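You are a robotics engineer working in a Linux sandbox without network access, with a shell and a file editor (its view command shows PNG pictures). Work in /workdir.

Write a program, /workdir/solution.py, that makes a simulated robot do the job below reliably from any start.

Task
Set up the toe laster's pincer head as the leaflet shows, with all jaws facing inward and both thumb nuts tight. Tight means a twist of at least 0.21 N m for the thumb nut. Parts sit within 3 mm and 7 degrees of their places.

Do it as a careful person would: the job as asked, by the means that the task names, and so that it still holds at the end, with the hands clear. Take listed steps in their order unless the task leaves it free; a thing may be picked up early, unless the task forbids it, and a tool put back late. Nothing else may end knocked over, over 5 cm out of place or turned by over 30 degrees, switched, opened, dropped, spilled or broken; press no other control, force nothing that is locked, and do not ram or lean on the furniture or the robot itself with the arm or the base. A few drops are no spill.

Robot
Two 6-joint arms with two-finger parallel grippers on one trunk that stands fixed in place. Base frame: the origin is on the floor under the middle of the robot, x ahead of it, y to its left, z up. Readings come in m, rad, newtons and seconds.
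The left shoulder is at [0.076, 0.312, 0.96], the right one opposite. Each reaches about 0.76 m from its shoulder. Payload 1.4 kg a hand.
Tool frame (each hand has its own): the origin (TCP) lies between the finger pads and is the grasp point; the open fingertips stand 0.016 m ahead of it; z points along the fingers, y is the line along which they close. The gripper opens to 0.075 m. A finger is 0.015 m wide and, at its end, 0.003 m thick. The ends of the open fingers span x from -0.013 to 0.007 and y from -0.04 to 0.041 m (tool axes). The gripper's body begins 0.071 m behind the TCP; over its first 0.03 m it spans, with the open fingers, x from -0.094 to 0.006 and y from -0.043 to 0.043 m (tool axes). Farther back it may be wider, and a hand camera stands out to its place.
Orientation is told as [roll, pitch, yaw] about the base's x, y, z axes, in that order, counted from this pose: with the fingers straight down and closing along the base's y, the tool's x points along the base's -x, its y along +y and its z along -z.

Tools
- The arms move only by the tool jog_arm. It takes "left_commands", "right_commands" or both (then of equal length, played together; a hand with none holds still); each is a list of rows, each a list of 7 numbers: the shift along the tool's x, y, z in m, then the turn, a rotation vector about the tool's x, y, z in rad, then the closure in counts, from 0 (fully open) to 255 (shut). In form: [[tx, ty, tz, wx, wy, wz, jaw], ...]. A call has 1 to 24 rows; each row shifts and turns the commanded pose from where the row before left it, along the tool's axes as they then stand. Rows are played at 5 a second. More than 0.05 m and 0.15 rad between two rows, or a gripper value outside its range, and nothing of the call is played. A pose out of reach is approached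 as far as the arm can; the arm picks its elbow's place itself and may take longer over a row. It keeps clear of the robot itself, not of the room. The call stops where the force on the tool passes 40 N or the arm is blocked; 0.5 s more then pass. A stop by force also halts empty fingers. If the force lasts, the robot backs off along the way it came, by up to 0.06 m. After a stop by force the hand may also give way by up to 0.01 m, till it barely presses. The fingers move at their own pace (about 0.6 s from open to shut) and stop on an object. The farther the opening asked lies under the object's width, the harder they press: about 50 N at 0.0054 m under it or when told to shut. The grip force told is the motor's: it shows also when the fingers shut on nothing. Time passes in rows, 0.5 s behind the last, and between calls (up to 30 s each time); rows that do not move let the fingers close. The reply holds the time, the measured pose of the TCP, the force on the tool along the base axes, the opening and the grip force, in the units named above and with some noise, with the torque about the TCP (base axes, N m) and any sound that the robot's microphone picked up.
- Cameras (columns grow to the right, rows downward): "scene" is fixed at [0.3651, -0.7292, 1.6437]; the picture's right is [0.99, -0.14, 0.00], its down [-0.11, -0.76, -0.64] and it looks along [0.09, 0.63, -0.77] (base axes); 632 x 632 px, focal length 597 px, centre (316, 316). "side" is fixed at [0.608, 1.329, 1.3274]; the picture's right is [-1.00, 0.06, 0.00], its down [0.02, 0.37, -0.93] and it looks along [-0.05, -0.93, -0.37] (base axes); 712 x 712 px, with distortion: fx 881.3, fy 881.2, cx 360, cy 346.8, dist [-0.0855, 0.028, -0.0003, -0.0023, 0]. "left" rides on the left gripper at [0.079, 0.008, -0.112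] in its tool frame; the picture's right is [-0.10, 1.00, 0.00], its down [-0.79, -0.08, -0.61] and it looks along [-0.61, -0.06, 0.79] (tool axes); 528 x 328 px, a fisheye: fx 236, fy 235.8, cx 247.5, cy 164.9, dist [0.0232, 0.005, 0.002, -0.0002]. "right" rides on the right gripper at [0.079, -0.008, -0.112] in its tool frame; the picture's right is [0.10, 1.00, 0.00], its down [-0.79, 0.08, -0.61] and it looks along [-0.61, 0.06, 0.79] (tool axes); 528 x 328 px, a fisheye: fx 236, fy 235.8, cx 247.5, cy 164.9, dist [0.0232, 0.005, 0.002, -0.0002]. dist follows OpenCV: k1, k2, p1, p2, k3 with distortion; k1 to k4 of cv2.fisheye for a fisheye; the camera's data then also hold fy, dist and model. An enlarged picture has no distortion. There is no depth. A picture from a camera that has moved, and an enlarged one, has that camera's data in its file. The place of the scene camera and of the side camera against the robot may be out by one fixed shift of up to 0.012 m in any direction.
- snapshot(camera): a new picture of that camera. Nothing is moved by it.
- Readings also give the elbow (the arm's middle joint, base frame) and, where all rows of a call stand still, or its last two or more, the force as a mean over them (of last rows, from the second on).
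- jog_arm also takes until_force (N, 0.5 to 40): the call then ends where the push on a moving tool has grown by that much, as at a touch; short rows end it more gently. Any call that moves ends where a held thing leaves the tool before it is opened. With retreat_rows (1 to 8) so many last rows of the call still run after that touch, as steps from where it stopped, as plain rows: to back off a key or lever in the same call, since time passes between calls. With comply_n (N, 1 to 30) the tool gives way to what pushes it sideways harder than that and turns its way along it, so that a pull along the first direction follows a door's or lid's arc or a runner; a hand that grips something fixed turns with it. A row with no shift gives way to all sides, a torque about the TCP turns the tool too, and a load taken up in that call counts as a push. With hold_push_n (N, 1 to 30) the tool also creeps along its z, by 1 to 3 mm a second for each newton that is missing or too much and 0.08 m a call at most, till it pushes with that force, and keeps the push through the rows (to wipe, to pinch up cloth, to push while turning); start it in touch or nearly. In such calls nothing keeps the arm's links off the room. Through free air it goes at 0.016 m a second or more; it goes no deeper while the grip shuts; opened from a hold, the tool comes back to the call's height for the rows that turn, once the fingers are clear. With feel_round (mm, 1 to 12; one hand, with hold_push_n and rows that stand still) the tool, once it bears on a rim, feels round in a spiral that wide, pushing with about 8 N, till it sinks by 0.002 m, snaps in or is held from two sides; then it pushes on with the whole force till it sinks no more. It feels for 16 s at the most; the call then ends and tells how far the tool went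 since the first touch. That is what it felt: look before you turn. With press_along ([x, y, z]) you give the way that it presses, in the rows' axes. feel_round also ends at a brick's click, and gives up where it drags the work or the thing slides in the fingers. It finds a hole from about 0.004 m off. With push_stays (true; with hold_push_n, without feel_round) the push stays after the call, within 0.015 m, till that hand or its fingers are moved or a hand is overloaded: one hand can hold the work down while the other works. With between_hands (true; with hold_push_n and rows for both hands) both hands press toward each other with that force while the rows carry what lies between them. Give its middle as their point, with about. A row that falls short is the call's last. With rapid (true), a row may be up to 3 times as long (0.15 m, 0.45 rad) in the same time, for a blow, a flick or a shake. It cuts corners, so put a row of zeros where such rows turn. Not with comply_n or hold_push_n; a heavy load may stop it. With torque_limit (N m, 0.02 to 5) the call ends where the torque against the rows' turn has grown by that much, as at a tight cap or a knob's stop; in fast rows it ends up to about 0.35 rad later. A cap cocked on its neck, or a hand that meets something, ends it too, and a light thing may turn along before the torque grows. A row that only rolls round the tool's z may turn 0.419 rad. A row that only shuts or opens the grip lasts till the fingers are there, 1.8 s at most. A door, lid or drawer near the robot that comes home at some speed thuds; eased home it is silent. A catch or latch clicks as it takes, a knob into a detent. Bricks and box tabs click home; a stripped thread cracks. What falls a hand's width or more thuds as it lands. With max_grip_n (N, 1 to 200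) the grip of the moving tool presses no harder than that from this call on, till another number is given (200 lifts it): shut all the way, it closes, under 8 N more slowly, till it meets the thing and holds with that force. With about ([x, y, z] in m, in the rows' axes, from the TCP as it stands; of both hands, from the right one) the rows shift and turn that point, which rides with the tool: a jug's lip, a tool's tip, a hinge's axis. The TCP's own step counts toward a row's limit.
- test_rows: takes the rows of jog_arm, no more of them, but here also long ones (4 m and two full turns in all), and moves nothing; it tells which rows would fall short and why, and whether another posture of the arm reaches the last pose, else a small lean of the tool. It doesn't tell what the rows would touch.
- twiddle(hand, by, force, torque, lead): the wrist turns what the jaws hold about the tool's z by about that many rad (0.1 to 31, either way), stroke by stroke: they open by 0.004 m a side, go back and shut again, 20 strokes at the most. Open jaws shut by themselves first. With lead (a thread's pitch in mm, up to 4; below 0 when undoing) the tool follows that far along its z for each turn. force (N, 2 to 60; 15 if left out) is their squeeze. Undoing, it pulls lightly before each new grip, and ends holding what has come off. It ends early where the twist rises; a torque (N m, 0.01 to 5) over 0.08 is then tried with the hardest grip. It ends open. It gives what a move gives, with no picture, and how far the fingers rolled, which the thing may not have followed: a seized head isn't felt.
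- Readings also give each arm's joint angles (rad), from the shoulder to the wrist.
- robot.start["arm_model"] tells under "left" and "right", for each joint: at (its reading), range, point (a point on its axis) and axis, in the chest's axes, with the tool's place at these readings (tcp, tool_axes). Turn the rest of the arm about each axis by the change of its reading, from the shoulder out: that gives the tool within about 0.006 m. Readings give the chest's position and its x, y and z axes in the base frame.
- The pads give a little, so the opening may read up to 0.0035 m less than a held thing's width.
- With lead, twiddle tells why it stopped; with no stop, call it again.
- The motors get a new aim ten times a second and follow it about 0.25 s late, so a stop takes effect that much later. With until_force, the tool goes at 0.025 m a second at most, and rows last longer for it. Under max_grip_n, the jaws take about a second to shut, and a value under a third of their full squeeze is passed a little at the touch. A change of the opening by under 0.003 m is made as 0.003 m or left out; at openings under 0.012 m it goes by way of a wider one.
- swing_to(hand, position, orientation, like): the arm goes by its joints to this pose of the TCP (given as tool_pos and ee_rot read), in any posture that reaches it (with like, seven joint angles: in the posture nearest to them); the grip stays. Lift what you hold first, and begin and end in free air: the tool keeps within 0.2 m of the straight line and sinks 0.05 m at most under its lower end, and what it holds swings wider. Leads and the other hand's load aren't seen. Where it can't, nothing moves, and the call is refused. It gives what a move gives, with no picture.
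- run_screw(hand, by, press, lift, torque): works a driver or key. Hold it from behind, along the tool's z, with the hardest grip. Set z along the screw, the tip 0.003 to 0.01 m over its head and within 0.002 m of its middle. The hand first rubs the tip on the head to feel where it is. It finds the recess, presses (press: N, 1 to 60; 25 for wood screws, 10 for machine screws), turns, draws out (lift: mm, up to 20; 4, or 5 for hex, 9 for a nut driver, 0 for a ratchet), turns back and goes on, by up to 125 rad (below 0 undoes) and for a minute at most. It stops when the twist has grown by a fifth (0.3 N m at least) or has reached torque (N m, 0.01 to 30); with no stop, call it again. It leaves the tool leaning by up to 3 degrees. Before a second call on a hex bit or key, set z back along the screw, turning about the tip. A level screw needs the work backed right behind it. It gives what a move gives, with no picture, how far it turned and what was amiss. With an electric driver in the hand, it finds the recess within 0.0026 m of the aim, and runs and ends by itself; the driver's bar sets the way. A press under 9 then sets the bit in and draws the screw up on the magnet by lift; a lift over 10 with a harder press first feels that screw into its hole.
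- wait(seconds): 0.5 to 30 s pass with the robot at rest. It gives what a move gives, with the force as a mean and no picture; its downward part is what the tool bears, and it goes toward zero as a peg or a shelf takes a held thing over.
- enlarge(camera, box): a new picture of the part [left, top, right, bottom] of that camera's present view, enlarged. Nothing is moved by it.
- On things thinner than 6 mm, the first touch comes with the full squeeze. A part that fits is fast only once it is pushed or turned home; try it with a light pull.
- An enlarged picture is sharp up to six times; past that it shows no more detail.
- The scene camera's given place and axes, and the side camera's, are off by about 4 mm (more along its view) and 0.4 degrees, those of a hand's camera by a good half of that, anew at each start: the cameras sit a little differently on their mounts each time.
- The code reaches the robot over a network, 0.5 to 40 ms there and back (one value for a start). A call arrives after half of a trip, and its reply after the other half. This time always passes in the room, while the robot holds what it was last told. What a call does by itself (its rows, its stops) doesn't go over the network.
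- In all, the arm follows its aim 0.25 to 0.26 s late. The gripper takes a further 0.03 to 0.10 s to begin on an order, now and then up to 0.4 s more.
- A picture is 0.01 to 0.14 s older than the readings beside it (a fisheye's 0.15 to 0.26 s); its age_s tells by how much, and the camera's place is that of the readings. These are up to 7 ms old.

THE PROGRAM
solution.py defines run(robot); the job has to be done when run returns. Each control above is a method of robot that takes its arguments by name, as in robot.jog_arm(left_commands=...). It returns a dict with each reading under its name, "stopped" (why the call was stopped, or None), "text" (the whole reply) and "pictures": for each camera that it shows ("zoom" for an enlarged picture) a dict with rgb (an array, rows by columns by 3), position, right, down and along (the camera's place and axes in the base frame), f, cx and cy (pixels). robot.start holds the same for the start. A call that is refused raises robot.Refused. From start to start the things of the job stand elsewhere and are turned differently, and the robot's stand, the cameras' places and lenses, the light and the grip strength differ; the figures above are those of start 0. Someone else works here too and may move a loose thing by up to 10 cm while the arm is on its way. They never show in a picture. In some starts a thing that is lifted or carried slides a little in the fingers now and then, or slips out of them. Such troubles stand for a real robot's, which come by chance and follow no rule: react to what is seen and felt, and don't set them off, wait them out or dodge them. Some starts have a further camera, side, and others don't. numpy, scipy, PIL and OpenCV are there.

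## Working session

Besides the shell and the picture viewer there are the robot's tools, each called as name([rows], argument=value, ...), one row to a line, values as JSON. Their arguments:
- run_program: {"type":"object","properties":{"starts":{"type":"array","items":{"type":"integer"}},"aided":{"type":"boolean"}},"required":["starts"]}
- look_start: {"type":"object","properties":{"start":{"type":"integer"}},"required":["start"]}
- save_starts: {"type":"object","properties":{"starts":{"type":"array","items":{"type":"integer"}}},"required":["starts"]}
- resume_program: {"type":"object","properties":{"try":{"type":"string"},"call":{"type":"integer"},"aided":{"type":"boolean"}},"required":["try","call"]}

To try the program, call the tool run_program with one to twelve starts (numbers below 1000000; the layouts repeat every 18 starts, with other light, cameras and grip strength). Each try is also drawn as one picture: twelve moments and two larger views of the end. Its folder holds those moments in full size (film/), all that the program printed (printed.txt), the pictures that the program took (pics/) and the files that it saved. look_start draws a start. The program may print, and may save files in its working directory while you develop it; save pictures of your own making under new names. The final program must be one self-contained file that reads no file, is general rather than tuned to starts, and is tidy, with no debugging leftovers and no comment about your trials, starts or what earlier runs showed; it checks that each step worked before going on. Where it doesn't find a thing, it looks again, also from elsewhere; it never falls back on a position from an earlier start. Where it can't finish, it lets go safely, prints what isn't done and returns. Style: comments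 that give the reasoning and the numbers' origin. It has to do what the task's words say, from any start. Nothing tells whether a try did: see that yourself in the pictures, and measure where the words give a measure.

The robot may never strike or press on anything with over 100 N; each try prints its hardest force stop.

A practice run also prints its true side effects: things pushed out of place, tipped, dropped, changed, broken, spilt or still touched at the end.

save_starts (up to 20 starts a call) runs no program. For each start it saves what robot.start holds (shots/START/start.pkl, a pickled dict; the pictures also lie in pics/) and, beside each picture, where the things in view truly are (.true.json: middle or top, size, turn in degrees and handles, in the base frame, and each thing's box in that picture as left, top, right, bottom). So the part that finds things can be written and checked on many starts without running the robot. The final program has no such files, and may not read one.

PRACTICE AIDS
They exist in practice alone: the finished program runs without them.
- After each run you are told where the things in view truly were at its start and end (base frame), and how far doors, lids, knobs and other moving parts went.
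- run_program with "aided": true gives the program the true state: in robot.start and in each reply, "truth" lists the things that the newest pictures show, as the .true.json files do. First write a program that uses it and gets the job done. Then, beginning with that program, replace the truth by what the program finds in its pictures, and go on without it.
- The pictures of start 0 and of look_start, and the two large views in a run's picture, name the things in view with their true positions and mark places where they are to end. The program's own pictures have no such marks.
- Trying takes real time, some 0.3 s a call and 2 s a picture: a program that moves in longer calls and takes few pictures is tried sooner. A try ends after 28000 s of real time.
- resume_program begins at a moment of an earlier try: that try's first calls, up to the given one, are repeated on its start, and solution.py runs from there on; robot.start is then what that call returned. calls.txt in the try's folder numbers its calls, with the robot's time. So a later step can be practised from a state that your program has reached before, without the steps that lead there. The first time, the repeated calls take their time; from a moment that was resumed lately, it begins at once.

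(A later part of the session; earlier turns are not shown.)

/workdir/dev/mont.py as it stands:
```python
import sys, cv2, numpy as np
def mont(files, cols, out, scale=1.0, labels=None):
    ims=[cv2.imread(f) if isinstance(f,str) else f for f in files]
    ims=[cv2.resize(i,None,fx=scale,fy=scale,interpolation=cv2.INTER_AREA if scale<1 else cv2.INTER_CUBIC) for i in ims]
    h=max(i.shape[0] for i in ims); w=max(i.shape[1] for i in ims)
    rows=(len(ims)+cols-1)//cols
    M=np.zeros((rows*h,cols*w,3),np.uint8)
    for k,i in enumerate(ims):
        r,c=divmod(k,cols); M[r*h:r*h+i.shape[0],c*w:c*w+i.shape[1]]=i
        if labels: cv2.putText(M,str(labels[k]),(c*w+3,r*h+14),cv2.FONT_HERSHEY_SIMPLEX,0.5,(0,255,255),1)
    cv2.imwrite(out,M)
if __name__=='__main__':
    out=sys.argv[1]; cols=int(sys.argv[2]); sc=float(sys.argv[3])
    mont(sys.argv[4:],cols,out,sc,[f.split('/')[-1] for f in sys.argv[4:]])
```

```bash
cd /workdir/runs/026_start5; wc -l o.txt; grep -v -E '^\s+(line|settle|head|tz|v[0-9]|load|sink)' o.txt | cut -c1-170 | head -150
```

```text
519 o.txt
fixtures [386 -40 740]y0 [562 60 743]y-3 [np.float64(-1.15), np.float64(-1.15)] #2 t0 r2
gauged left 9 [386 -42 740]y0 #24 t43 r36
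gauged right 9 [390 -44 740]y0 #45 t92 r74
  scan scene v001 #65 t96 r95 missing []
    + pincer holder [282 -312 740]y2 
    + pincer holder [236 261 740]y6 
    + wiper plate [417 435 740]y-97 
    + wiper plate [449 -357 750]y-153T180 
    + insole pad [436 176 740]y170 
    + toe pincer [318 -215 740]y-148 
    + last guide [239 -477 740]y169 
    + thumb nut [208 -324 740]y1 
    + thumb nut [447 238 740]y2 
    + corner pincer [465 301 740]y57 
    + corner pincer [364 -427 740]y-50 
    + side pincer [280 -257 746]y-179 
    + side pincer [228 331 745]y-174 
    + side pincer [242 193 745]y-174 
    + side pincer [237 241 744]y-174 
FILL toe pincer #65 t96 r95
  way toe pincer right [318 -215 740]y-148 cost 0.1 tilt 10>10 w26 seat #65 t96 r95
    sight toe pincer v002 s0.72 m0.75 f0.85 n364 [-0.2 -0.6 1.0 0.2 -0.3 0.6]
  way toe pincer right held cost 0.0 tilt 10>10 w26 seat #76 t114 r107
   inspect toe pincer v010 s0.80 m0.83 f0.81 n329 [-1.6 -0.1 2.3 0.5 -0.1 0.1] #105 t139 r137
FILL corner pincer #105 t139 r137
  way corner pincer right [364 -427 740]y-50 cost 3.9 tilt 23>24 w18 seat #105 t139 r137
    sight corner pincer v011 s0.70 m0.73 f0.79 n427 [0.7 0.2 -0.5 0.1 0.1 0.2]
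  way corner pincer right held cost 0.8 tilt 22>22 w18 seat #114 t152 r147
   inspect corner pincer v019 s0.71 m0.74 f0.61 n355 [-0.2 0.2 0.7 0.2 0.1 -0.5] #147 t185 r188
FILL corner pincer #147 t185 r188
  way corner pincer left [465 301 740]y57 cost 4.2 tilt 36>36 w18 seat #147 t185 r188
    sight corner pincer v020 s0.71 m0.73 f0.74 n501 [-0.0 -0.6 -1.1 0.4 0.2 -1.1]
  way corner pincer left held cost 1.2 tilt 36>36 w18 seat #157 t207 r202
   inspect corner pincer v028 s0.72 m0.75 f0.70 n412 [0.6 -0.0 -0.3 0.1 0.8 -1.1] #188 t234 r233
FILL side pincer #188 t234 r233
  way side pincer right [280 -257 746]y-179 cost 0.7 tilt 10>10 w16 seat #188 t234 r234
    sight side pincer v029 s0.79 m0.82 f0.82 n380 [0.9 -0.4 -1.1 -0.3 0.1 1.7]
  way side pincer right held cost 0.6 tilt 10>10 w16 seat #198 t252 r248
   inspect side pincer v037 s0.72 m0.80 f0.56 n280 [-0.1 -0.1 0.6 0.4 -0.6 -0.0] #218 t268 r274
FILL side pincer #218 t268 r274
  way side pincer left [242 193 745]y-174 cost 1.5 tilt 20>20 w16 seat #218 t268 r275
    sight side pincer v038 s0.81 m0.85 f0.68 n249 [0.3 -0.1 0.6 -0.2 0.3 0.3]
  way side pincer left held cost 0.8 tilt 19>20 w16 seat #229 t288 r290
   inspect side pincer v046 s0.81 m0.86 f0.60 n263 [0.1 0.5 0.8 -0.1 -0.3 -0.2] #259 t314 r326
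FILL side pincer #259 t314 r326
  way side pincer left [237 241 744]y-174 cost 3.0 tilt 1>0 w16 stop [338 146 740]y60 #259 t314 r330
    sight side pincer v047 s0.80 m0.84 f0.86 n321 [2.7 -2.4 1.5 -0.7 -0.1 -0.3]
  way side pincer left held cost 3.0 tilt 0>0 w16 stop [338 146 740]y60 #269 t332 r346
  way side pincer left [339 145 740]y60 cost 0.0 tilt 0>0 w16 seat #276 t346 r363
    sight side pincer v050 s0.74 m0.77 f0.62 n310 [-1.0 -0.3 0.2 -0.2 -0.2 -0.1]
  way side pincer left held cost 0.6 tilt 0>0 w16 seat #287 t364 r376
   inspect side pincer v058 s0.48 m0.77 f0.28 n382 [-0.0 1.0 1.9 -0.7 -0.4 -0.8] #317 t391 r414
FILL side pincer #317 t391 r414
  way side pincer left [228 331 745]y-174 cost 3.1 tilt 10>10 w16 stop [224 -12 740]y160 #317 t391 r416
    sight side pincer v059 s0.80 m0.85 f0.80 n257 [0.9 -1.0 0.9 -0.4 -0.1 0.4]
  way side pincer left held cost 3.1 tilt 10>10 w16 stop [224 -12 740]y160 #329 t410 r433
  way side pincer left [225 -13 740]y160 cost 0.1 tilt 10>10 w16 seat #335 t420 r447
    sight side pincer v062 s0.81 m0.85 f0.85 n267 [0.9 -0.6 -0.0 0.2 0.3 -0.1]
  way side pincer left held cost 0.0 tilt 10>10 w16 seat #343 t430 r456
   inspect side pincer v070 s0.64 m0.81 f0.45 n234 [0.5 1.9 3.1 -0.4 0.3 -0.2] #372 t464 r493
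FILL insole pad #372 t464 r493
  way insole pad left [436 176 740]y170 cost 5.3 tilt 0>0 w48 stop [361 194 740]y-100 #372 t464 r494
    sight insole pad v071 s0.83 m0.89 f0.85 n205 [0.5 0.2 -0.3 0.1 -0.2 -0.1]
  way insole pad left held cost 4.8 tilt 1>1 w48 stop [361 194 740]y-100 #382 t482 r508
  way insole pad left [360 195 740]y-100 cost 1.8 tilt 10>10 w48 seat #388 t493 r519
    sight insole pad v074 s0.91 m0.98 f0.79 n198 [-0.6 0.4 0.3 -0.0 -0.1 0.4]
  way insole pad left held cost 0.6 tilt 10>10 w48 seat #397 t509 r531
   inspect insole pad v082 s0.33 m0.89 f0.05 n198 [-0.9 0.5 1.0 -0.1 0.2 -0.3] #417 t530 r560
FILL last guide #417 t530 r560
  way last guide right [239 -477 740]y169 cost 1.1 tilt 0>0 w28 seat #417 t530 r560
    sight last guide v083 s0.80 m0.84 f0.94 n287 [2.2 -1.2 0.3 -0.3 -0.4 -0.3]
  way last guide right held cost 0.0 tilt 1>0 w28 seat #427 t546 r571
   inspect last guide v091 s0.86 m0.91 f0.89 n287 [0.4 -0.8 0.8 -0.1 -0.2 -0.1] #445 t565 r596
FILL wiper plate #445 t565 r596
  way wiper plate left [417 435 740]y-97 cost 2.3 tilt 0>0 w48 seat #445 t565 r596
    sight wiper plate v092 s0.80 m0.85 f0.92 n255 [1.7 1.6 0.7 0.3 -0.4 0.1]
  way wiper plate left held cost 0.6 tilt 0>0 w48 seat #459 t589 r611
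   inspect wiper plate v100 s0.80 m0.86 f0.91 n217 [-0.7 0.3 0.7 -0.0 0.6 -0.0] #485 t610 r634
FILL wiper plate #485 t610 r634
  way wiper plate right [449 -357 750]y-153T180 cost 1.8 tilt 0>0 w48 seat #485 t610 r635
    sight wiper plate v101 s0.78 m0.83 f0.93 n263 [2.7 -0.9 -0.5 -0.2 -0.2 -0.2]
  way wiper plate right held cost 0.6 tilt 1>1 w48 seat #498 t630 r649
   inspect wiper plate v109 s0.79 m0.85 f0.88 n202 [-0.1 -0.1 -0.7 -0.3 0.2 -0.5] #527 t652 r675
FILL thumb nut #527 t652 r675
  way thumb nut left [447 238 740]y2 cost 1.8 tilt 0>0 w30 seat #527 t652 r677
    sight thumb nut v110 s0.71 m0.77 f0.92 n179 [-0.4 0.9 -0.1 -0.3 0.1 0.0]
  way thumb nut left held cost 0.0 tilt 2>2 w30 seat #536 t668 r689
   inspect thumb nut v118 s0.75 m0.82 f0.85 n174 [-0.9 -0.2 4.4 -1.0 0.5 -0.0] #558 t693 r715
   prove False #646 t910 r895
   prove False #677 t952 r932
   prove False #710 t996 r971
      STOP#715 jog_arm stopped in row 24 (left hand): the torque grew by the amount asked; the commanded pose is now the measured one
   prove True #729 t1025 r998
   inspect thumb nut v120 s0.76 m0.83 f0.88 n169 [-0.4 -0.3 0.8 0.4 -0.7 -0.2] #731 t1027 r1000
FILL thumb nut #731 t1027 r1000
  way thumb nut right [208 -324 740]y31 cost 0.7 tilt 10>10 w30 seat #731 t1027 r1001
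    sight thumb nut v121 s0.65 m0.70 f0.92 n178 [-0.5 -0.7 -0.8 -0.3 0.2 0.0]
  NO WAY thumb nut #741 t1046 r1020
Setback: the thumb nut is held in a way that leads nowhere.
  NO WAY thumb nut #743 t1052 r1033
Setback: the thumb nut is held in a way that leads nowhere.
  NO WAY thumb nut #745 t1059 r1044
Setback: the thumb nut is held in a way that leads nowhere.
  NO WAY thumb nut #747 t1064 r1057
Setback: the thumb nut is held in a way that leads nowhere.
  NO WAY thumb nut #749 t1072 r1073
Setback: the thumb nut is held in a way that leads nowhere.
  NO WAY thumb nut #751 t1079 r1088
Setback: the thumb nut is held in a way that leads nowhere.
  NO WAY thumb nut #753 t1085 r1101
Setback: the thumb nut is held in a way that leads nowhere.
  NO WAY thumb nut #755 t1091 r1115
Setback: the thumb nut is held in a way that leads nowhere.
  NO WAY thumb nut #757 t1098 r1130
Setback: the thumb nut is held in a way that leads nowhere.
  NO WAY thumb nut #759 t1105 r1144
Setback: the thumb nut is held in a way that leads nowhere.
  NO WAY thumb nut #761 t1111 r1158
Setback: the thumb nut is held in a way that leads nowhere.
  NO WAY thumb nut #763 t1118 r1173
Setback: the thumb nut is held in a way that leads nowhere.
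  NO WAY thumb nut #765 t1124 r1189
Setback: the thumb nut is held in a way that leads nowhere.
  NO WAY thumb nut #767 t1131 r1205
Setback: the thumb nut is held in a way that leads nowhere.
Giving up: the thumb nut could not be set in its place.
Not done: thumb nut.
END #769 t1143
```

```bash
cd /workdir/runs/026_start5; sed -n '/inspect thumb nut v118/,/FILL/p' o.txt | cut -c1-120 | awk '{printf "%s;", $0} END {print ""}' | sed 's/  */ /g' | cut -c1-6000; echo; sed -n '/FILL toe/,/FILL corner/p' o.txt | cut -c1-120;  sed -n '/way thumb nut right/,/NO WAY/p' o.txt | cut -c1-120
```

```text
 inspect thumb nut v118 s0.75 m0.82 f0.85 n174 [-0.9 -0.2 4.4 -1.0 0.5 -0.0] #558 t693 r715; head m0.86 483 [0.3 -0.2 0.2 0.0 -0.1 0.1]; v119; line 1 [-0.3 0.9 -0.6 0.1 0.2 0.1] F [-1 0 0]; settle 1 [-0.3 0.9 -0.6 0.1 0.2 0.1] F [-1 0 0]; tz 0.04 25 w28.0; settle 1 [0.3 0.1 -0.1 0.4 -0.2 -0.0] F [0 -0 2]; tz 0.03 25 w28.0; settle 1 [-0.7 -0.4 -0.2 0.0 0.4 -0.2] F [-1 1 1]; tz 0.04 25 w28.0; settle 1 [-0.1 -0.0 -1.8 0.0 0.6 -0.1] F [-1 0 -0]; tz 0.05 25 w28.0; settle 0 [1.7 -0.6 0.4 0.3 -0.1 0.3] F [-1 0 -0]; tz 0.05 25 w28.0; settle 0 [-0.4 0.8 -0.3 0.2 0.6 -0.1] F [1 -1 0]; tz 0.04 25 w28.0; settle 1 [0.0 -0.3 -1.8 0.3 0.4 0.2] F [1 -2 0]; tz 0.04 25 w28.0; settle 1 [-0.2 -0.9 -1.3 0.1 0.6 -0.2] F [2 -1 -1]; tz 0.03 25 w28.0; tz -0.02 1 w40.0; tz 0.00 1 w40.0; tz -0.03 1 w40.0; tz 0.01 1 w40.0; tz 0.01 1 w28.4; tz 0.04 1 w28.4; tz 0.05 1 w28.4; tz 0.01 1 w28.4; tz 0.04 1 w28.4; tz 0.09 1 w28.4; tz 0.06 1 w28.4; tz 0.12 1 w28.4; tz 0.03 1 w28.4; tz 0.04 1 w28.4; tz 0.06 1 w28.4; tz 0.04 1 w28.4; tz 0.08 1 w28.4; tz 0.07 1 w28.4; tz 0.06 1 w28.4; tz 0.11 1 w28.4; tz 0.03 1 w28.4; tz 0.06 1 w28.4; prove False #646 t910 r895; settle 1 [0.4 -1.0 -0.9 0.4 0.4 -0.0] F [1 0 -0]; tz 0.06 25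 w28.0; tz 0.04 1 w40.8; tz 0.04 1 w40.8; tz 0.00 1 w40.8; tz 0.03 1 w40.8; tz 0.10 1 w28.4; tz 0.04 1 w28.4; tz 0.06 1 w28.4; tz 0.03 1 w28.4; tz 0.10 1 w28.4; tz 0.03 1 w28.4; tz 0.09 1 w28.4; tz 0.00 1 w28.4; tz 0.05 1 w28.4; tz 0.05 1 w28.4; tz 0.06 1 w28.4; tz 0.05 1 w28.4; tz 0.04 1 w28.4; tz 0.07 1 w28.4; tz 0.06 1 w28.4; tz 0.05 1 w28.4; tz 0.08 1 w28.4; tz 0.04 1 w28.4; prove False #677 t952 r932; settle 1 [-0.3 0.1 -1.3 0.3 0.2 -0.1] F [-1 1 0]; tz 0.02 25 w28.0; tz 0.04 1 w40.0; tz 0.04 1 w40.0; tz 0.03 1 w40.0; tz 0.00 1 w40.0; tz 0.04 1 w28.4; tz 0.03 1 w28.4; tz 0.04 1 w28.4; tz 0.04 1 w28.4; tz 0.03 1 w28.4; tz 0.04 1 w28.4; tz 0.08 1 w28.4; tz 0.06 1 w28.4; tz 0.04 1 w28.4; tz 0.05 1 w28.4; tz 0.04 1 w28.4; tz 0.03 1 w28.4; tz 0.05 1 w28.4; tz 0.05 1 w28.4; tz 0.06 1 w28.4; tz 0.02 1 w28.4; tz 0.07 1 w28.4; tz 0.08 1 w28.4; prove False #710 t996 r971; settle 0 [1.4 -0.2 -0.1 0.2 -0.0 -0.0] F [-1 1 -0]; STOP#715 jog_arm stopped in row 24 (left hand): the torque grew by the amount asked; the commanded pose is now the; tz 0.00 25 w28.0; tz 0.02 1 w40.0; tz 0.06 1 w40.0; tz 0.05 1 w40.0; tz 0.05 1 w40.0; tz 0.08 1 w28.8; tz 0.16 1 w28.8; tz 0.30 1 w28.8; tz 0.29 1 w28.8; tz 0.40 1 w28.8; prove True #729 t1025 r998; line 1 [0.5 -0.5 3.5 -0.3 -0.4 0.8] F [1 -0 -1]; head m0.83 332 [-0.8 0.7 0.1 0.2 0.1 -0.0]; inspect thumb nut v120 s0.76 m0.83 f0.88 n169 [-0.4 -0.3 0.8 0.4 -0.7 -0.2] #731 t1027 r1000;FILL thumb nut #731 t1027 r1000;

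FILL toe pincer #65 t96 r95
  way toe pincer right [318 -215 740]y-148 cost 0.1 tilt 10>10 w26 seat #65 t96 r95
    sight toe pincer v002 s0.72 m0.75 f0.85 n364 [-0.2 -0.6 1.0 0.2 -0.3 0.6]
      line 1 [1.8 0.5 0.0 0.3 -0.0 -0.1] F [1 0 1]
      settle 0 [0.5 -0.3 0.4 0.1 0.1 -0.1] F [0 1 -0]
      line 1 [4.9 1.5 3.5 0.3 -0.8 -0.1] F [0 1 -2]
    load v003 s0.65 m0.68 f0.74 n423 [-0.2 0.1 0.5 -0.1 0.1 -0.0] w25.6
  way toe pincer right held cost 0.0 tilt 10>10 w26 seat #76 t114 r107
    load v004 s0.74 m0.77 f0.74 n415 [-0.0 0.3 0.3 -0.2 0.2 0.1] w25.6
    head m0.93 1062 [1.5 2.3 -0.4 0.3 -0.3 0.0]
      v005
      line 1 [2.2 2.6 3.7 0.3 -0.3 0.2] F [0 0 1]
      settle 0 [1.6 -0.3 2.0 -0.2 -0.4 -0.0] F [0 -1 -2]
    load v006 s0.74 m0.77 f0.73 n415 [-0.1 0.1 0.3 -0.1 0.1 -0.1] w25.6
    head m0.93 1041 [1.3 1.8 -0.7 0.3 -0.2 -0.0]
      v007
      settle 1 [-0.3 0.2 0.9 0.0 0.0 0.0] F [-2 -1 -2]
      sink 0.5 [1.1 1.0 -0.5 0.0 0.0 0.2] F [0 -0 -0]
    load v008 s0.71 m0.74 f0.75 n381 [-0.2 0.0 -0.5 -0.1 -0.4 -0.2] w25.6
    head m0.93 1027 [0.7 0.8 -1.0 0.1 -0.1 0.0]
      v009
      line 1 [0.2 0.1 -1.4 -0.1 0.1 -0.0] F [-1 -0 2]
      line 1 [1.0 0.6 3.5 0.2 -0.3 0.2] F [-1 -0 -2]
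    head m0.91 810 [1.3 1.4 -0.6 0.2 -0.2 -0.0]
    head m0.92 807 [0.4 0.8 0.3 0.2 -0.2 -0.0]
   inspect toe pincer v010 s0.80 m0.83 f0.81 n329 [-1.6 -0.1 2.3 0.5 -0.1 0.1] #105 t139 r137
FILL corner pincer #105 t139 r137
  way thumb nut right [208 -324 740]y31 cost 0.7 tilt 10>10 w30 seat #731 t1027 r1001
    sight thumb nut v121 s0.65 m0.70 f0.92 n178 [-0.5 -0.7 -0.8 -0.3 0.2 0.0]
      line 1 [1.3 1.3 1.4 0.2 -0.4 0.3] F [-0 1 1]
      settle 1 [-0.5 0.5 0.3 0.2 -0.0 -0.1] F [1 -0 0]
      line 1 [-3.9 -0.2 0.6 -0.0 0.4 -0.0] F [0 -0 -1]
    load v122 s0.63 m0.70 f0.93 n143 [-0.1 0.0 -0.7 0.0 -0.8 0.0] w28.0
  NO WAY thumb nut #741 t1046 r1020
```

```bash
cd /workdir/runs/026_start3; wc -l o.txt; sed -n '/FILL corner/,$p' o.txt | grep -v -E '^\s+(v[0-9])' | cut -c1-130 | sed 's/  */ /g' | head -110
```

```text
154 o.txt
FILL corner pincer #120 t193 r195
 way corner pincer right [442 -267 740]y-28 cost 4.2 tilt 36>36 w18 seat #120 t193 r195
 sight corner pincer v017 s0.76 m0.78 f0.75 n501 [-0.2 -0.0 -1.2 -0.2 0.0 0.2]
 line 1 [1.4 -0.2 -0.0 -0.3 -0.6 -0.1] F [-1 -1 1]
 settle 1 [0.7 0.1 -0.1 -0.2 -0.3 0.0] F [-1 1 1]
 line 1 [1.2 -0.2 5.2 -0.0 -0.3 -0.0] F [-1 -0 -2]
 load v018 s0.73 m0.75 f0.72 n468 [-0.6 0.8 -0.2 -0.8 -0.1 0.7] w18.3
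 way corner pincer right held cost 1.2 tilt 36>36 w18 seat #129 t206 r206
 STOP#130 jog_arm stopped in row 4 (right hand): the held thing left the tool; the commanded pose is now the measured one
Setback: right arm stopped: stopped in row 4 (right hand): the held thing left the tool; the commanded pose is now the measured on
 sight insole pad v019 s0.04 m0.14 f0.00 n290 [18.5 20.0 1.1 1.4 -0.4 4.3]
 scan scene v020 #154 t216 r232 missing ['insole pad']
 + corner pincer [445 -237 748]y1T87 
 scan left v021 #156 t227 r235 missing ['insole pad']
 scan left v022 #160 t237 r245 missing ['insole pad']
 scan left v023 #163 t244 r256 missing ['insole pad']
 scan right v024 #167 t255 r272 missing ['insole pad']
 scan right v025 #170 t265 r279 missing ['insole pad']
 scan right v026 #175 t268 r297 missing ['insole pad']
 scan right v027 #180 t280 r317 missing ['insole pad']
 scan right v028 #184 t300 r325 missing []
 + insole pad [375 97 740]y-77 v029 s0.73 m0.78 f0.81 n228
 way corner pincer left [282 329 740]y111 cost 5.4 tilt 10>10 w20 stop [204 -48 740]y-160 #184 t300 r327
 sight corner pincer v030 s0.71 m0.75 f0.82 n237 [0.6 0.0 0.4 0.6 0.1 0.0]
 line 1 [3.7 -3.3 3.3 -0.3 -0.5 0.0] F [0 0 1]
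 settle 1 [0.1 -0.4 0.8 0.0 0.5 0.2] F [1 0 -1]
 line 1 [4.5 -0.6 3.7 -0.0 -0.1 -0.1] F [0 -0 -2]
 load v031 s0.73 m0.77 f0.77 n317 [0.2 -0.0 -0.8 -0.8 -0.1 0.6] w19.8
 way corner pincer left held cost 5.4 tilt 10>10 w20 stop [204 -48 740]y-160 #197 t327 r345
 load v032 s0.74 m0.78 f0.70 n234 [0.1 0.1 -0.1 -0.2 0.1 -0.2] w19.8
 line 1 [5.5 -3.7 3.1 -0.6 -0.2 0.4] F [-0 1 2]
 settle 0 [-0.5 2.8 -0.9 0.4 0.4 0.2] F [-1 1 -2]
 line 1 [0.4 0.7 -1.6 0.3 0.2 0.1] F [2 -1 5]
 line 1 [6.8 -1.4 2.6 0.0 -0.5 0.2] F [-0 -0 -0]
 way corner pincer right [204 -52 740]y-160 cost 2.3 tilt 0>0 w20 seat #206 t340 r361
 sight corner pincer v033 s0.73 m0.79 f0.76 n194 [-0.1 1.7 -0.3 0.3 -0.2 -0.2]
 line 1 [0.9 -0.4 -1.6 0.2 -0.1 0.2] F [0 -0 0]
 settle 1 [-0.2 -1.1 0.1 -0.0 0.1 -0.0] F [0 0 -0]
 line 1 [1.5 2.5 3.3 0.4 -0.3 0.1] F [0 0 -2]
 load v034 s0.75 m0.79 f0.68 n231 [0.9 -0.5 -0.1 0.1 0.5 -0.1] w19.8
 way corner pincer right held cost 0.8 tilt 1>1 w20 seat #217 t360 r374
 load v035 s0.79 m0.83 f0.69 n306 [-0.3 -0.1 0.2 0.1 -0.2 -0.0] w19.8
 head m0.89 1010 [-1.1 1.1 -1.6 -0.0 -0.0 0.2]
 line 1 [-2.4 1.6 2.7 0.2 0.2 0.1] F [2 1 -1]
 settle 0 [0.9 1.3 1.9 -0.2 -0.1 0.1] F [0 0 -2]
 load v037 s0.79 m0.82 f0.70 n306 [-0.1 0.0 0.1 -0.0 -0.0 -0.0] w19.8
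 head m0.89 969 [-0.0 -0.6 0.1 0.0 -0.1 -0.1]
 settle 0 [0.1 0.2 -0.3 0.1 0.3 -0.0] F [0 -1 -2]
 sink 1.0 [0.8 1.0 -1.0 0.3 -0.1 0.0] F [-0 0 -1]
 load v039 s0.76 m0.80 f0.68 n282 [-0.2 0.3 0.4 -0.2 -0.0 0.0] w19.8
 head m0.89 916 [-0.6 -1.2 -1.4 -0.1 0.0 -0.1]
 line 1 [-1.3 -0.9 -0.8 -0.3 0.4 -0.0] F [1 0 2]
 line 1 [0.6 0.3 2.6 0.0 -0.1 -0.0] F [-0 0 -0]
 head m0.89 699 [0.7 -0.0 -0.6 0.1 -0.2 0.1]
 inspect corner pincer v041 s0.77 m0.81 f0.64 n247 [-0.3 -0.9 1.4 0.0 -0.2 -0.1] #247 t383 r401
FILL corner pincer #247 t383 r401
 NO WAY corner pincer #247 t383 r402
Setback: no grip takes the corner pincer to its place.
 sight insole pad nofit [0.0 0.0 0.0 0.0 0.0 0.0]
 NO WAY corner pincer #263 t390 r417
Setback: no grip takes the corner pincer to its place.
 sight insole pad nofit [0.0 0.0 0.0 0.0 0.0 0.0]
 NO WAY corner pincer #277 t390 r427
Setback: no grip takes the corner pincer to its place.
 sight insole pad nofit [0.0 0.0 0.0 0.0 0.0 0.0]
 NO WAY corner pincer #291 t390 r438
Setback: no grip takes the corner pincer to its place.
 sight insole pad nofit [0.0 0.0 0.0 0.0 0.0 0.0]
 NO WAY corner pincer #305 t390 r447
Setback: no grip takes the corner pincer to its place.
 sight insole pad nofit [0.0 0.0 0.0 0.0 0.0 0.0]
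 NO WAY corner pincer #319 t390 r457
Setback: no grip takes the corner pincer to its place.
 sight insole pad nofit [0.0 0.0 0.0 0.0 0.0 0.0]
 NO WAY corner pincer #333 t390 r468
Setback: no grip takes the corner pincer to its place.
 sight insole pad nofit [0.0 0.0 0.0 0.0 0.0 0.0]
 NO WAY corner pincer #347 t390 r479
Setback: no grip takes the corner pincer to its place.
 sight insole pad nofit [0.0 0.0 0.0 0.0 0.0 0.0]
 NO WAY corner pincer #361 t390 r489
Setback: no grip takes the corner pincer to its place.
 sight insole pad nofit [0.0 0.0 0.0 0.0 0.0 0.0]
 NO WAY corner pincer #375 t390 r500
Setback: no grip takes the corner pincer to its place.
 sight insole pad nofit [0.0 0.0 0.0 0.0 0.0 0.0]
 NO WAY corner pincer #389 t390 r511
Setback: no grip takes the corner pincer to its place.
 sight insole pad nofit [0.0 0.0 0.0 0.0 0.0 0.0]
 NO WAY corner pincer #403 t390 r522
Setback: no grip takes the corner pincer to its place.
 sight insole pad nofit [0.0 0.0 0.0 0.0 0.0 0.0]
 NO WAY corner pincer #417 t390 r533
Setback: no grip takes the corner pincer to its place.
 sight insole pad nofit [0.0 0.0 0.0 0.0 0.0 0.0]
 NO WAY corner pincer #431 t390 r545
Setback: no grip takes the corner pincer to its place.
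 sight insole pad nofit [0.0 0.0 0.0 0.0 0.0 0.0]
Giving up: the corner pincer could not be set in its place.
Not done: corner pincer, side pincer, side pincer, side pincer, side pincer, insole pad, last guide, wiper plate, wiper plate, thu
END #445 t390
```

```bash
cd /workdir/runs/026_start3; sed -n '1,/FILL toe/p' o.txt | cut -c1-150 | sed 's/  */ /g'; python3 /workdir/dev/mont.py /tmp/m.jpg 3 0.8 v019.jpg v020.jpg v021.jpg v022.jpg v023.jpg v028.jpg
```

```text
fixtures [377 -96 740]y0 [605 -123 741]y3 [np.float64(-1.15), np.float64(-1.5)] #2 t0 r2
gauged left 9 [378 -97 740]y0 #23 t43 r36
gauged right 9 [380 -97 740]y0 #44 t92 r75
 scan scene v001 #68 t103 r104 missing ['insole pad']
 + pincer holder [218 -379 740]y14 
 + pincer holder [229 75 740]y157 
 + wiper plate [447 -492 750]y33T180 
 + wiper plate [532 210 740]y174 
 + toe pincer [311 -396 740]y50 
 + thumb nut [548 84 740]y-5 
 + corner pincer [442 -267 740]y-28 
 + thumb nut [503 -331 740]y0 
 + last guide [319 -450 740]y-89 
 + corner pincer [282 329 740]y111 
 + side pincer [204 -326 746]y-166 
 + side pincer [255 141 745]y158 
 + side pincer [202 13 746]y157 
 + side pincer [220 57 744]y158 
 scan left v002 #70 t113 r108 missing ['insole pad']
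 scan left v003 #73 t116 r112 missing ['insole pad']
 scan right v004 #78 t132 r127 missing ['insole pad']
 scan right v005 #82 t138 r140 missing ['insole pad']
 scan right v006 #85 t146 r148 missing []
 + insole pad [196 -251 832]y95T133 v007 s0.79 m0.83 f0.74 n251
FILL toe pincer #85 t146 r148
```

View /tmp/m.jpg

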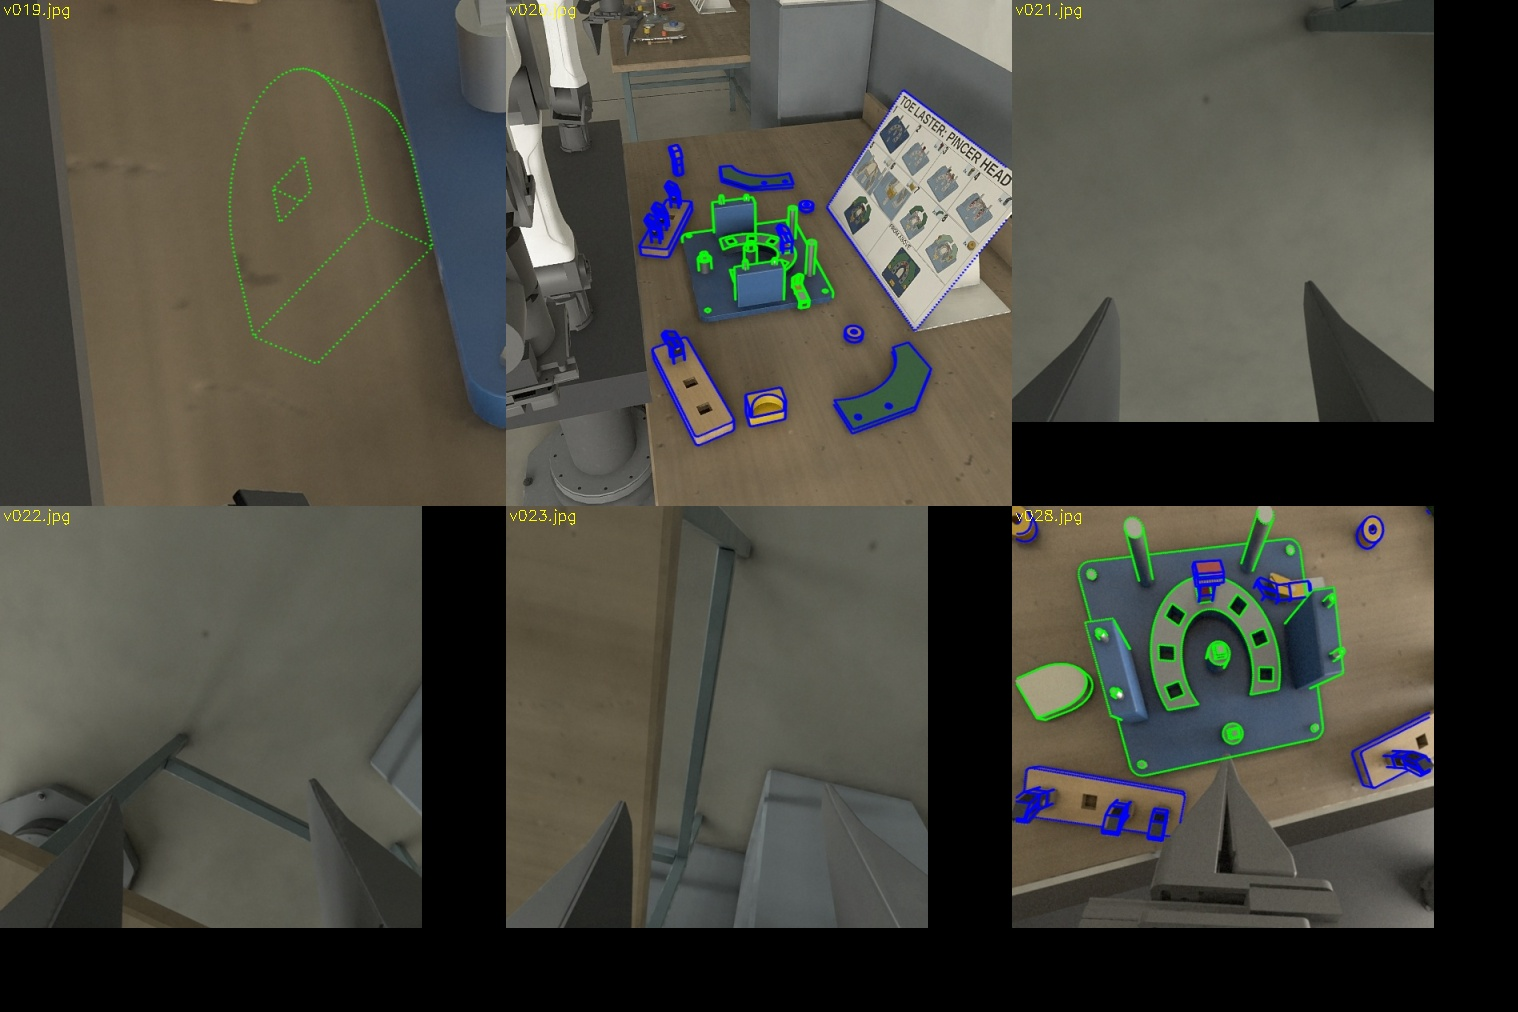

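```bash
cd /workdir/runs/026_start3; python3 /workdir/dev/mont.py /tmp/m.jpg 3 0.7 v005.jpg v006.jpg v007.jpg
```

```text
(no output)
```

View /tmp/m.jpg

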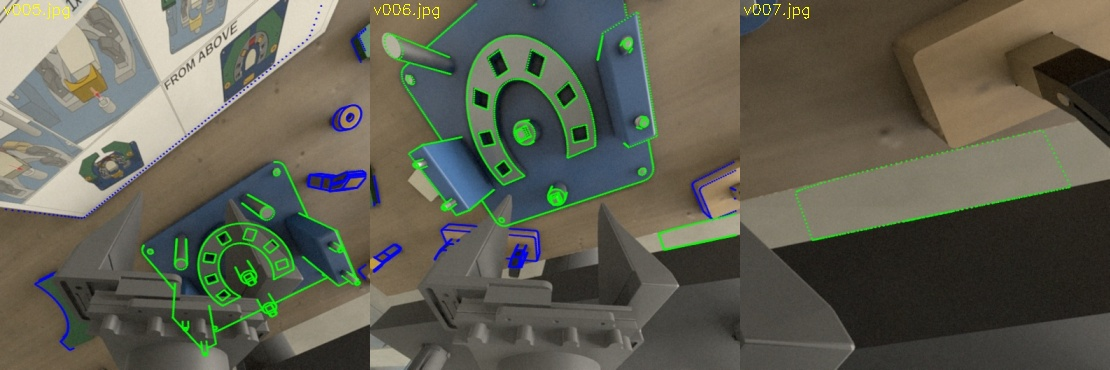

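```bash
cd /workdir/runs/026_start5; sed -n '568,582p' calls.txt | cut -c1-140; ls; tail -5 printed.txt
```

```text
568 725.2 s jog_arm
569 727.9 s jog_arm
570 728.7 s jog_arm
571 729.4 s jog_arm
572 731.0 s jog_arm
573 739.9 s jog_arm
574 743.5 s jog_arm
575 744.6 s jog_arm
576 749.9 s jog_arm
577 752.7 s jog_arm
578 753.4 s jog_arm
579 755.0 s jog_arm
580 762.7 s jog_arm
581 766.3 s jog_arm
582 767.2 s jog_arm
calls.txt
film
film.png
o.txt
pics
printed.txt
solution.py
v001.jpg
v002.jpg
v003.jpg
v004.jpg
v005.jpg
v006.jpg
v007.jpg
v008.jpg
v009.jpg
v010.jpg
v011.jpg
v012.jpg
v013.jpg
v014.jpg
v015.jpg
v016.jpg
v017.jpg
v018.jpg
v019.jpg
v020.jpg
v021.jpg
v022.jpg
v023.jpg
v024.jpg
v025.jpg
v026.jpg
v027.jpg
v028.jpg
v029.jpg
v030.jpg
v031.jpg
v032.jpg
v033.jpg
v034.jpg
v035.jpg
v036.jpg
v037.jpg
v038.jpg
v039.jpg
v040.jpg
v041.jpg
v042.jpg
v043.jpg
v044.jpg
v045.jpg
v046.jpg
v047.jpg
v048.jpg
v049.jpg
v050.jpg
v051.jpg
v052.jpg
v053.jpg
v054.jpg
v055.jpg
v056.jpg
v057.jpg
v058.jpg
v059.jpg
v060.jpg
v061.jpg
v062.jpg
v063.jpg
v064.jpg
v065.jpg
v066.jpg
v067.jpg
v068.jpg
v069.jpg
v070.jpg
v071.jpg
v072.jpg
v073.jpg
v074.jpg
v075.jpg
v076.jpg
v077.jpg
v078.jpg
v079.jpg
v080.jpg
v081.jpg
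v082.jpg
v083.jpg
v084.jpg
v085.jpg
v086.jpg
v087.jpg
v088.jpg
v089.jpg
v090.jpg
v091.jpg
v092.jpg
v093.jpg
v094.jpg
v095.jpg
v096.jpg
v097.jpg
v098.jpg
v099.jpg
v100.jpg
v101.jpg
v102.jpg
v103.jpg
v104.jpg
v105.jpg
v106.jpg
v107.jpg
v108.jpg
v109.jpg
v110.jpg
v111.jpg
v112.jpg
v113.jpg
v114.jpg
v115.jpg
v116.jpg
v117.jpg
v118.jpg
v119.jpg
v120.jpg
v121.jpg
v122.jpg
v123.jpg
v124.jpg
v125.jpg
v126.jpg
v127.jpg
v128.jpg
v129.jpg
v130.jpg
v131.jpg
v132.jpg
v133.jpg
v134.jpg
v135.jpg
```

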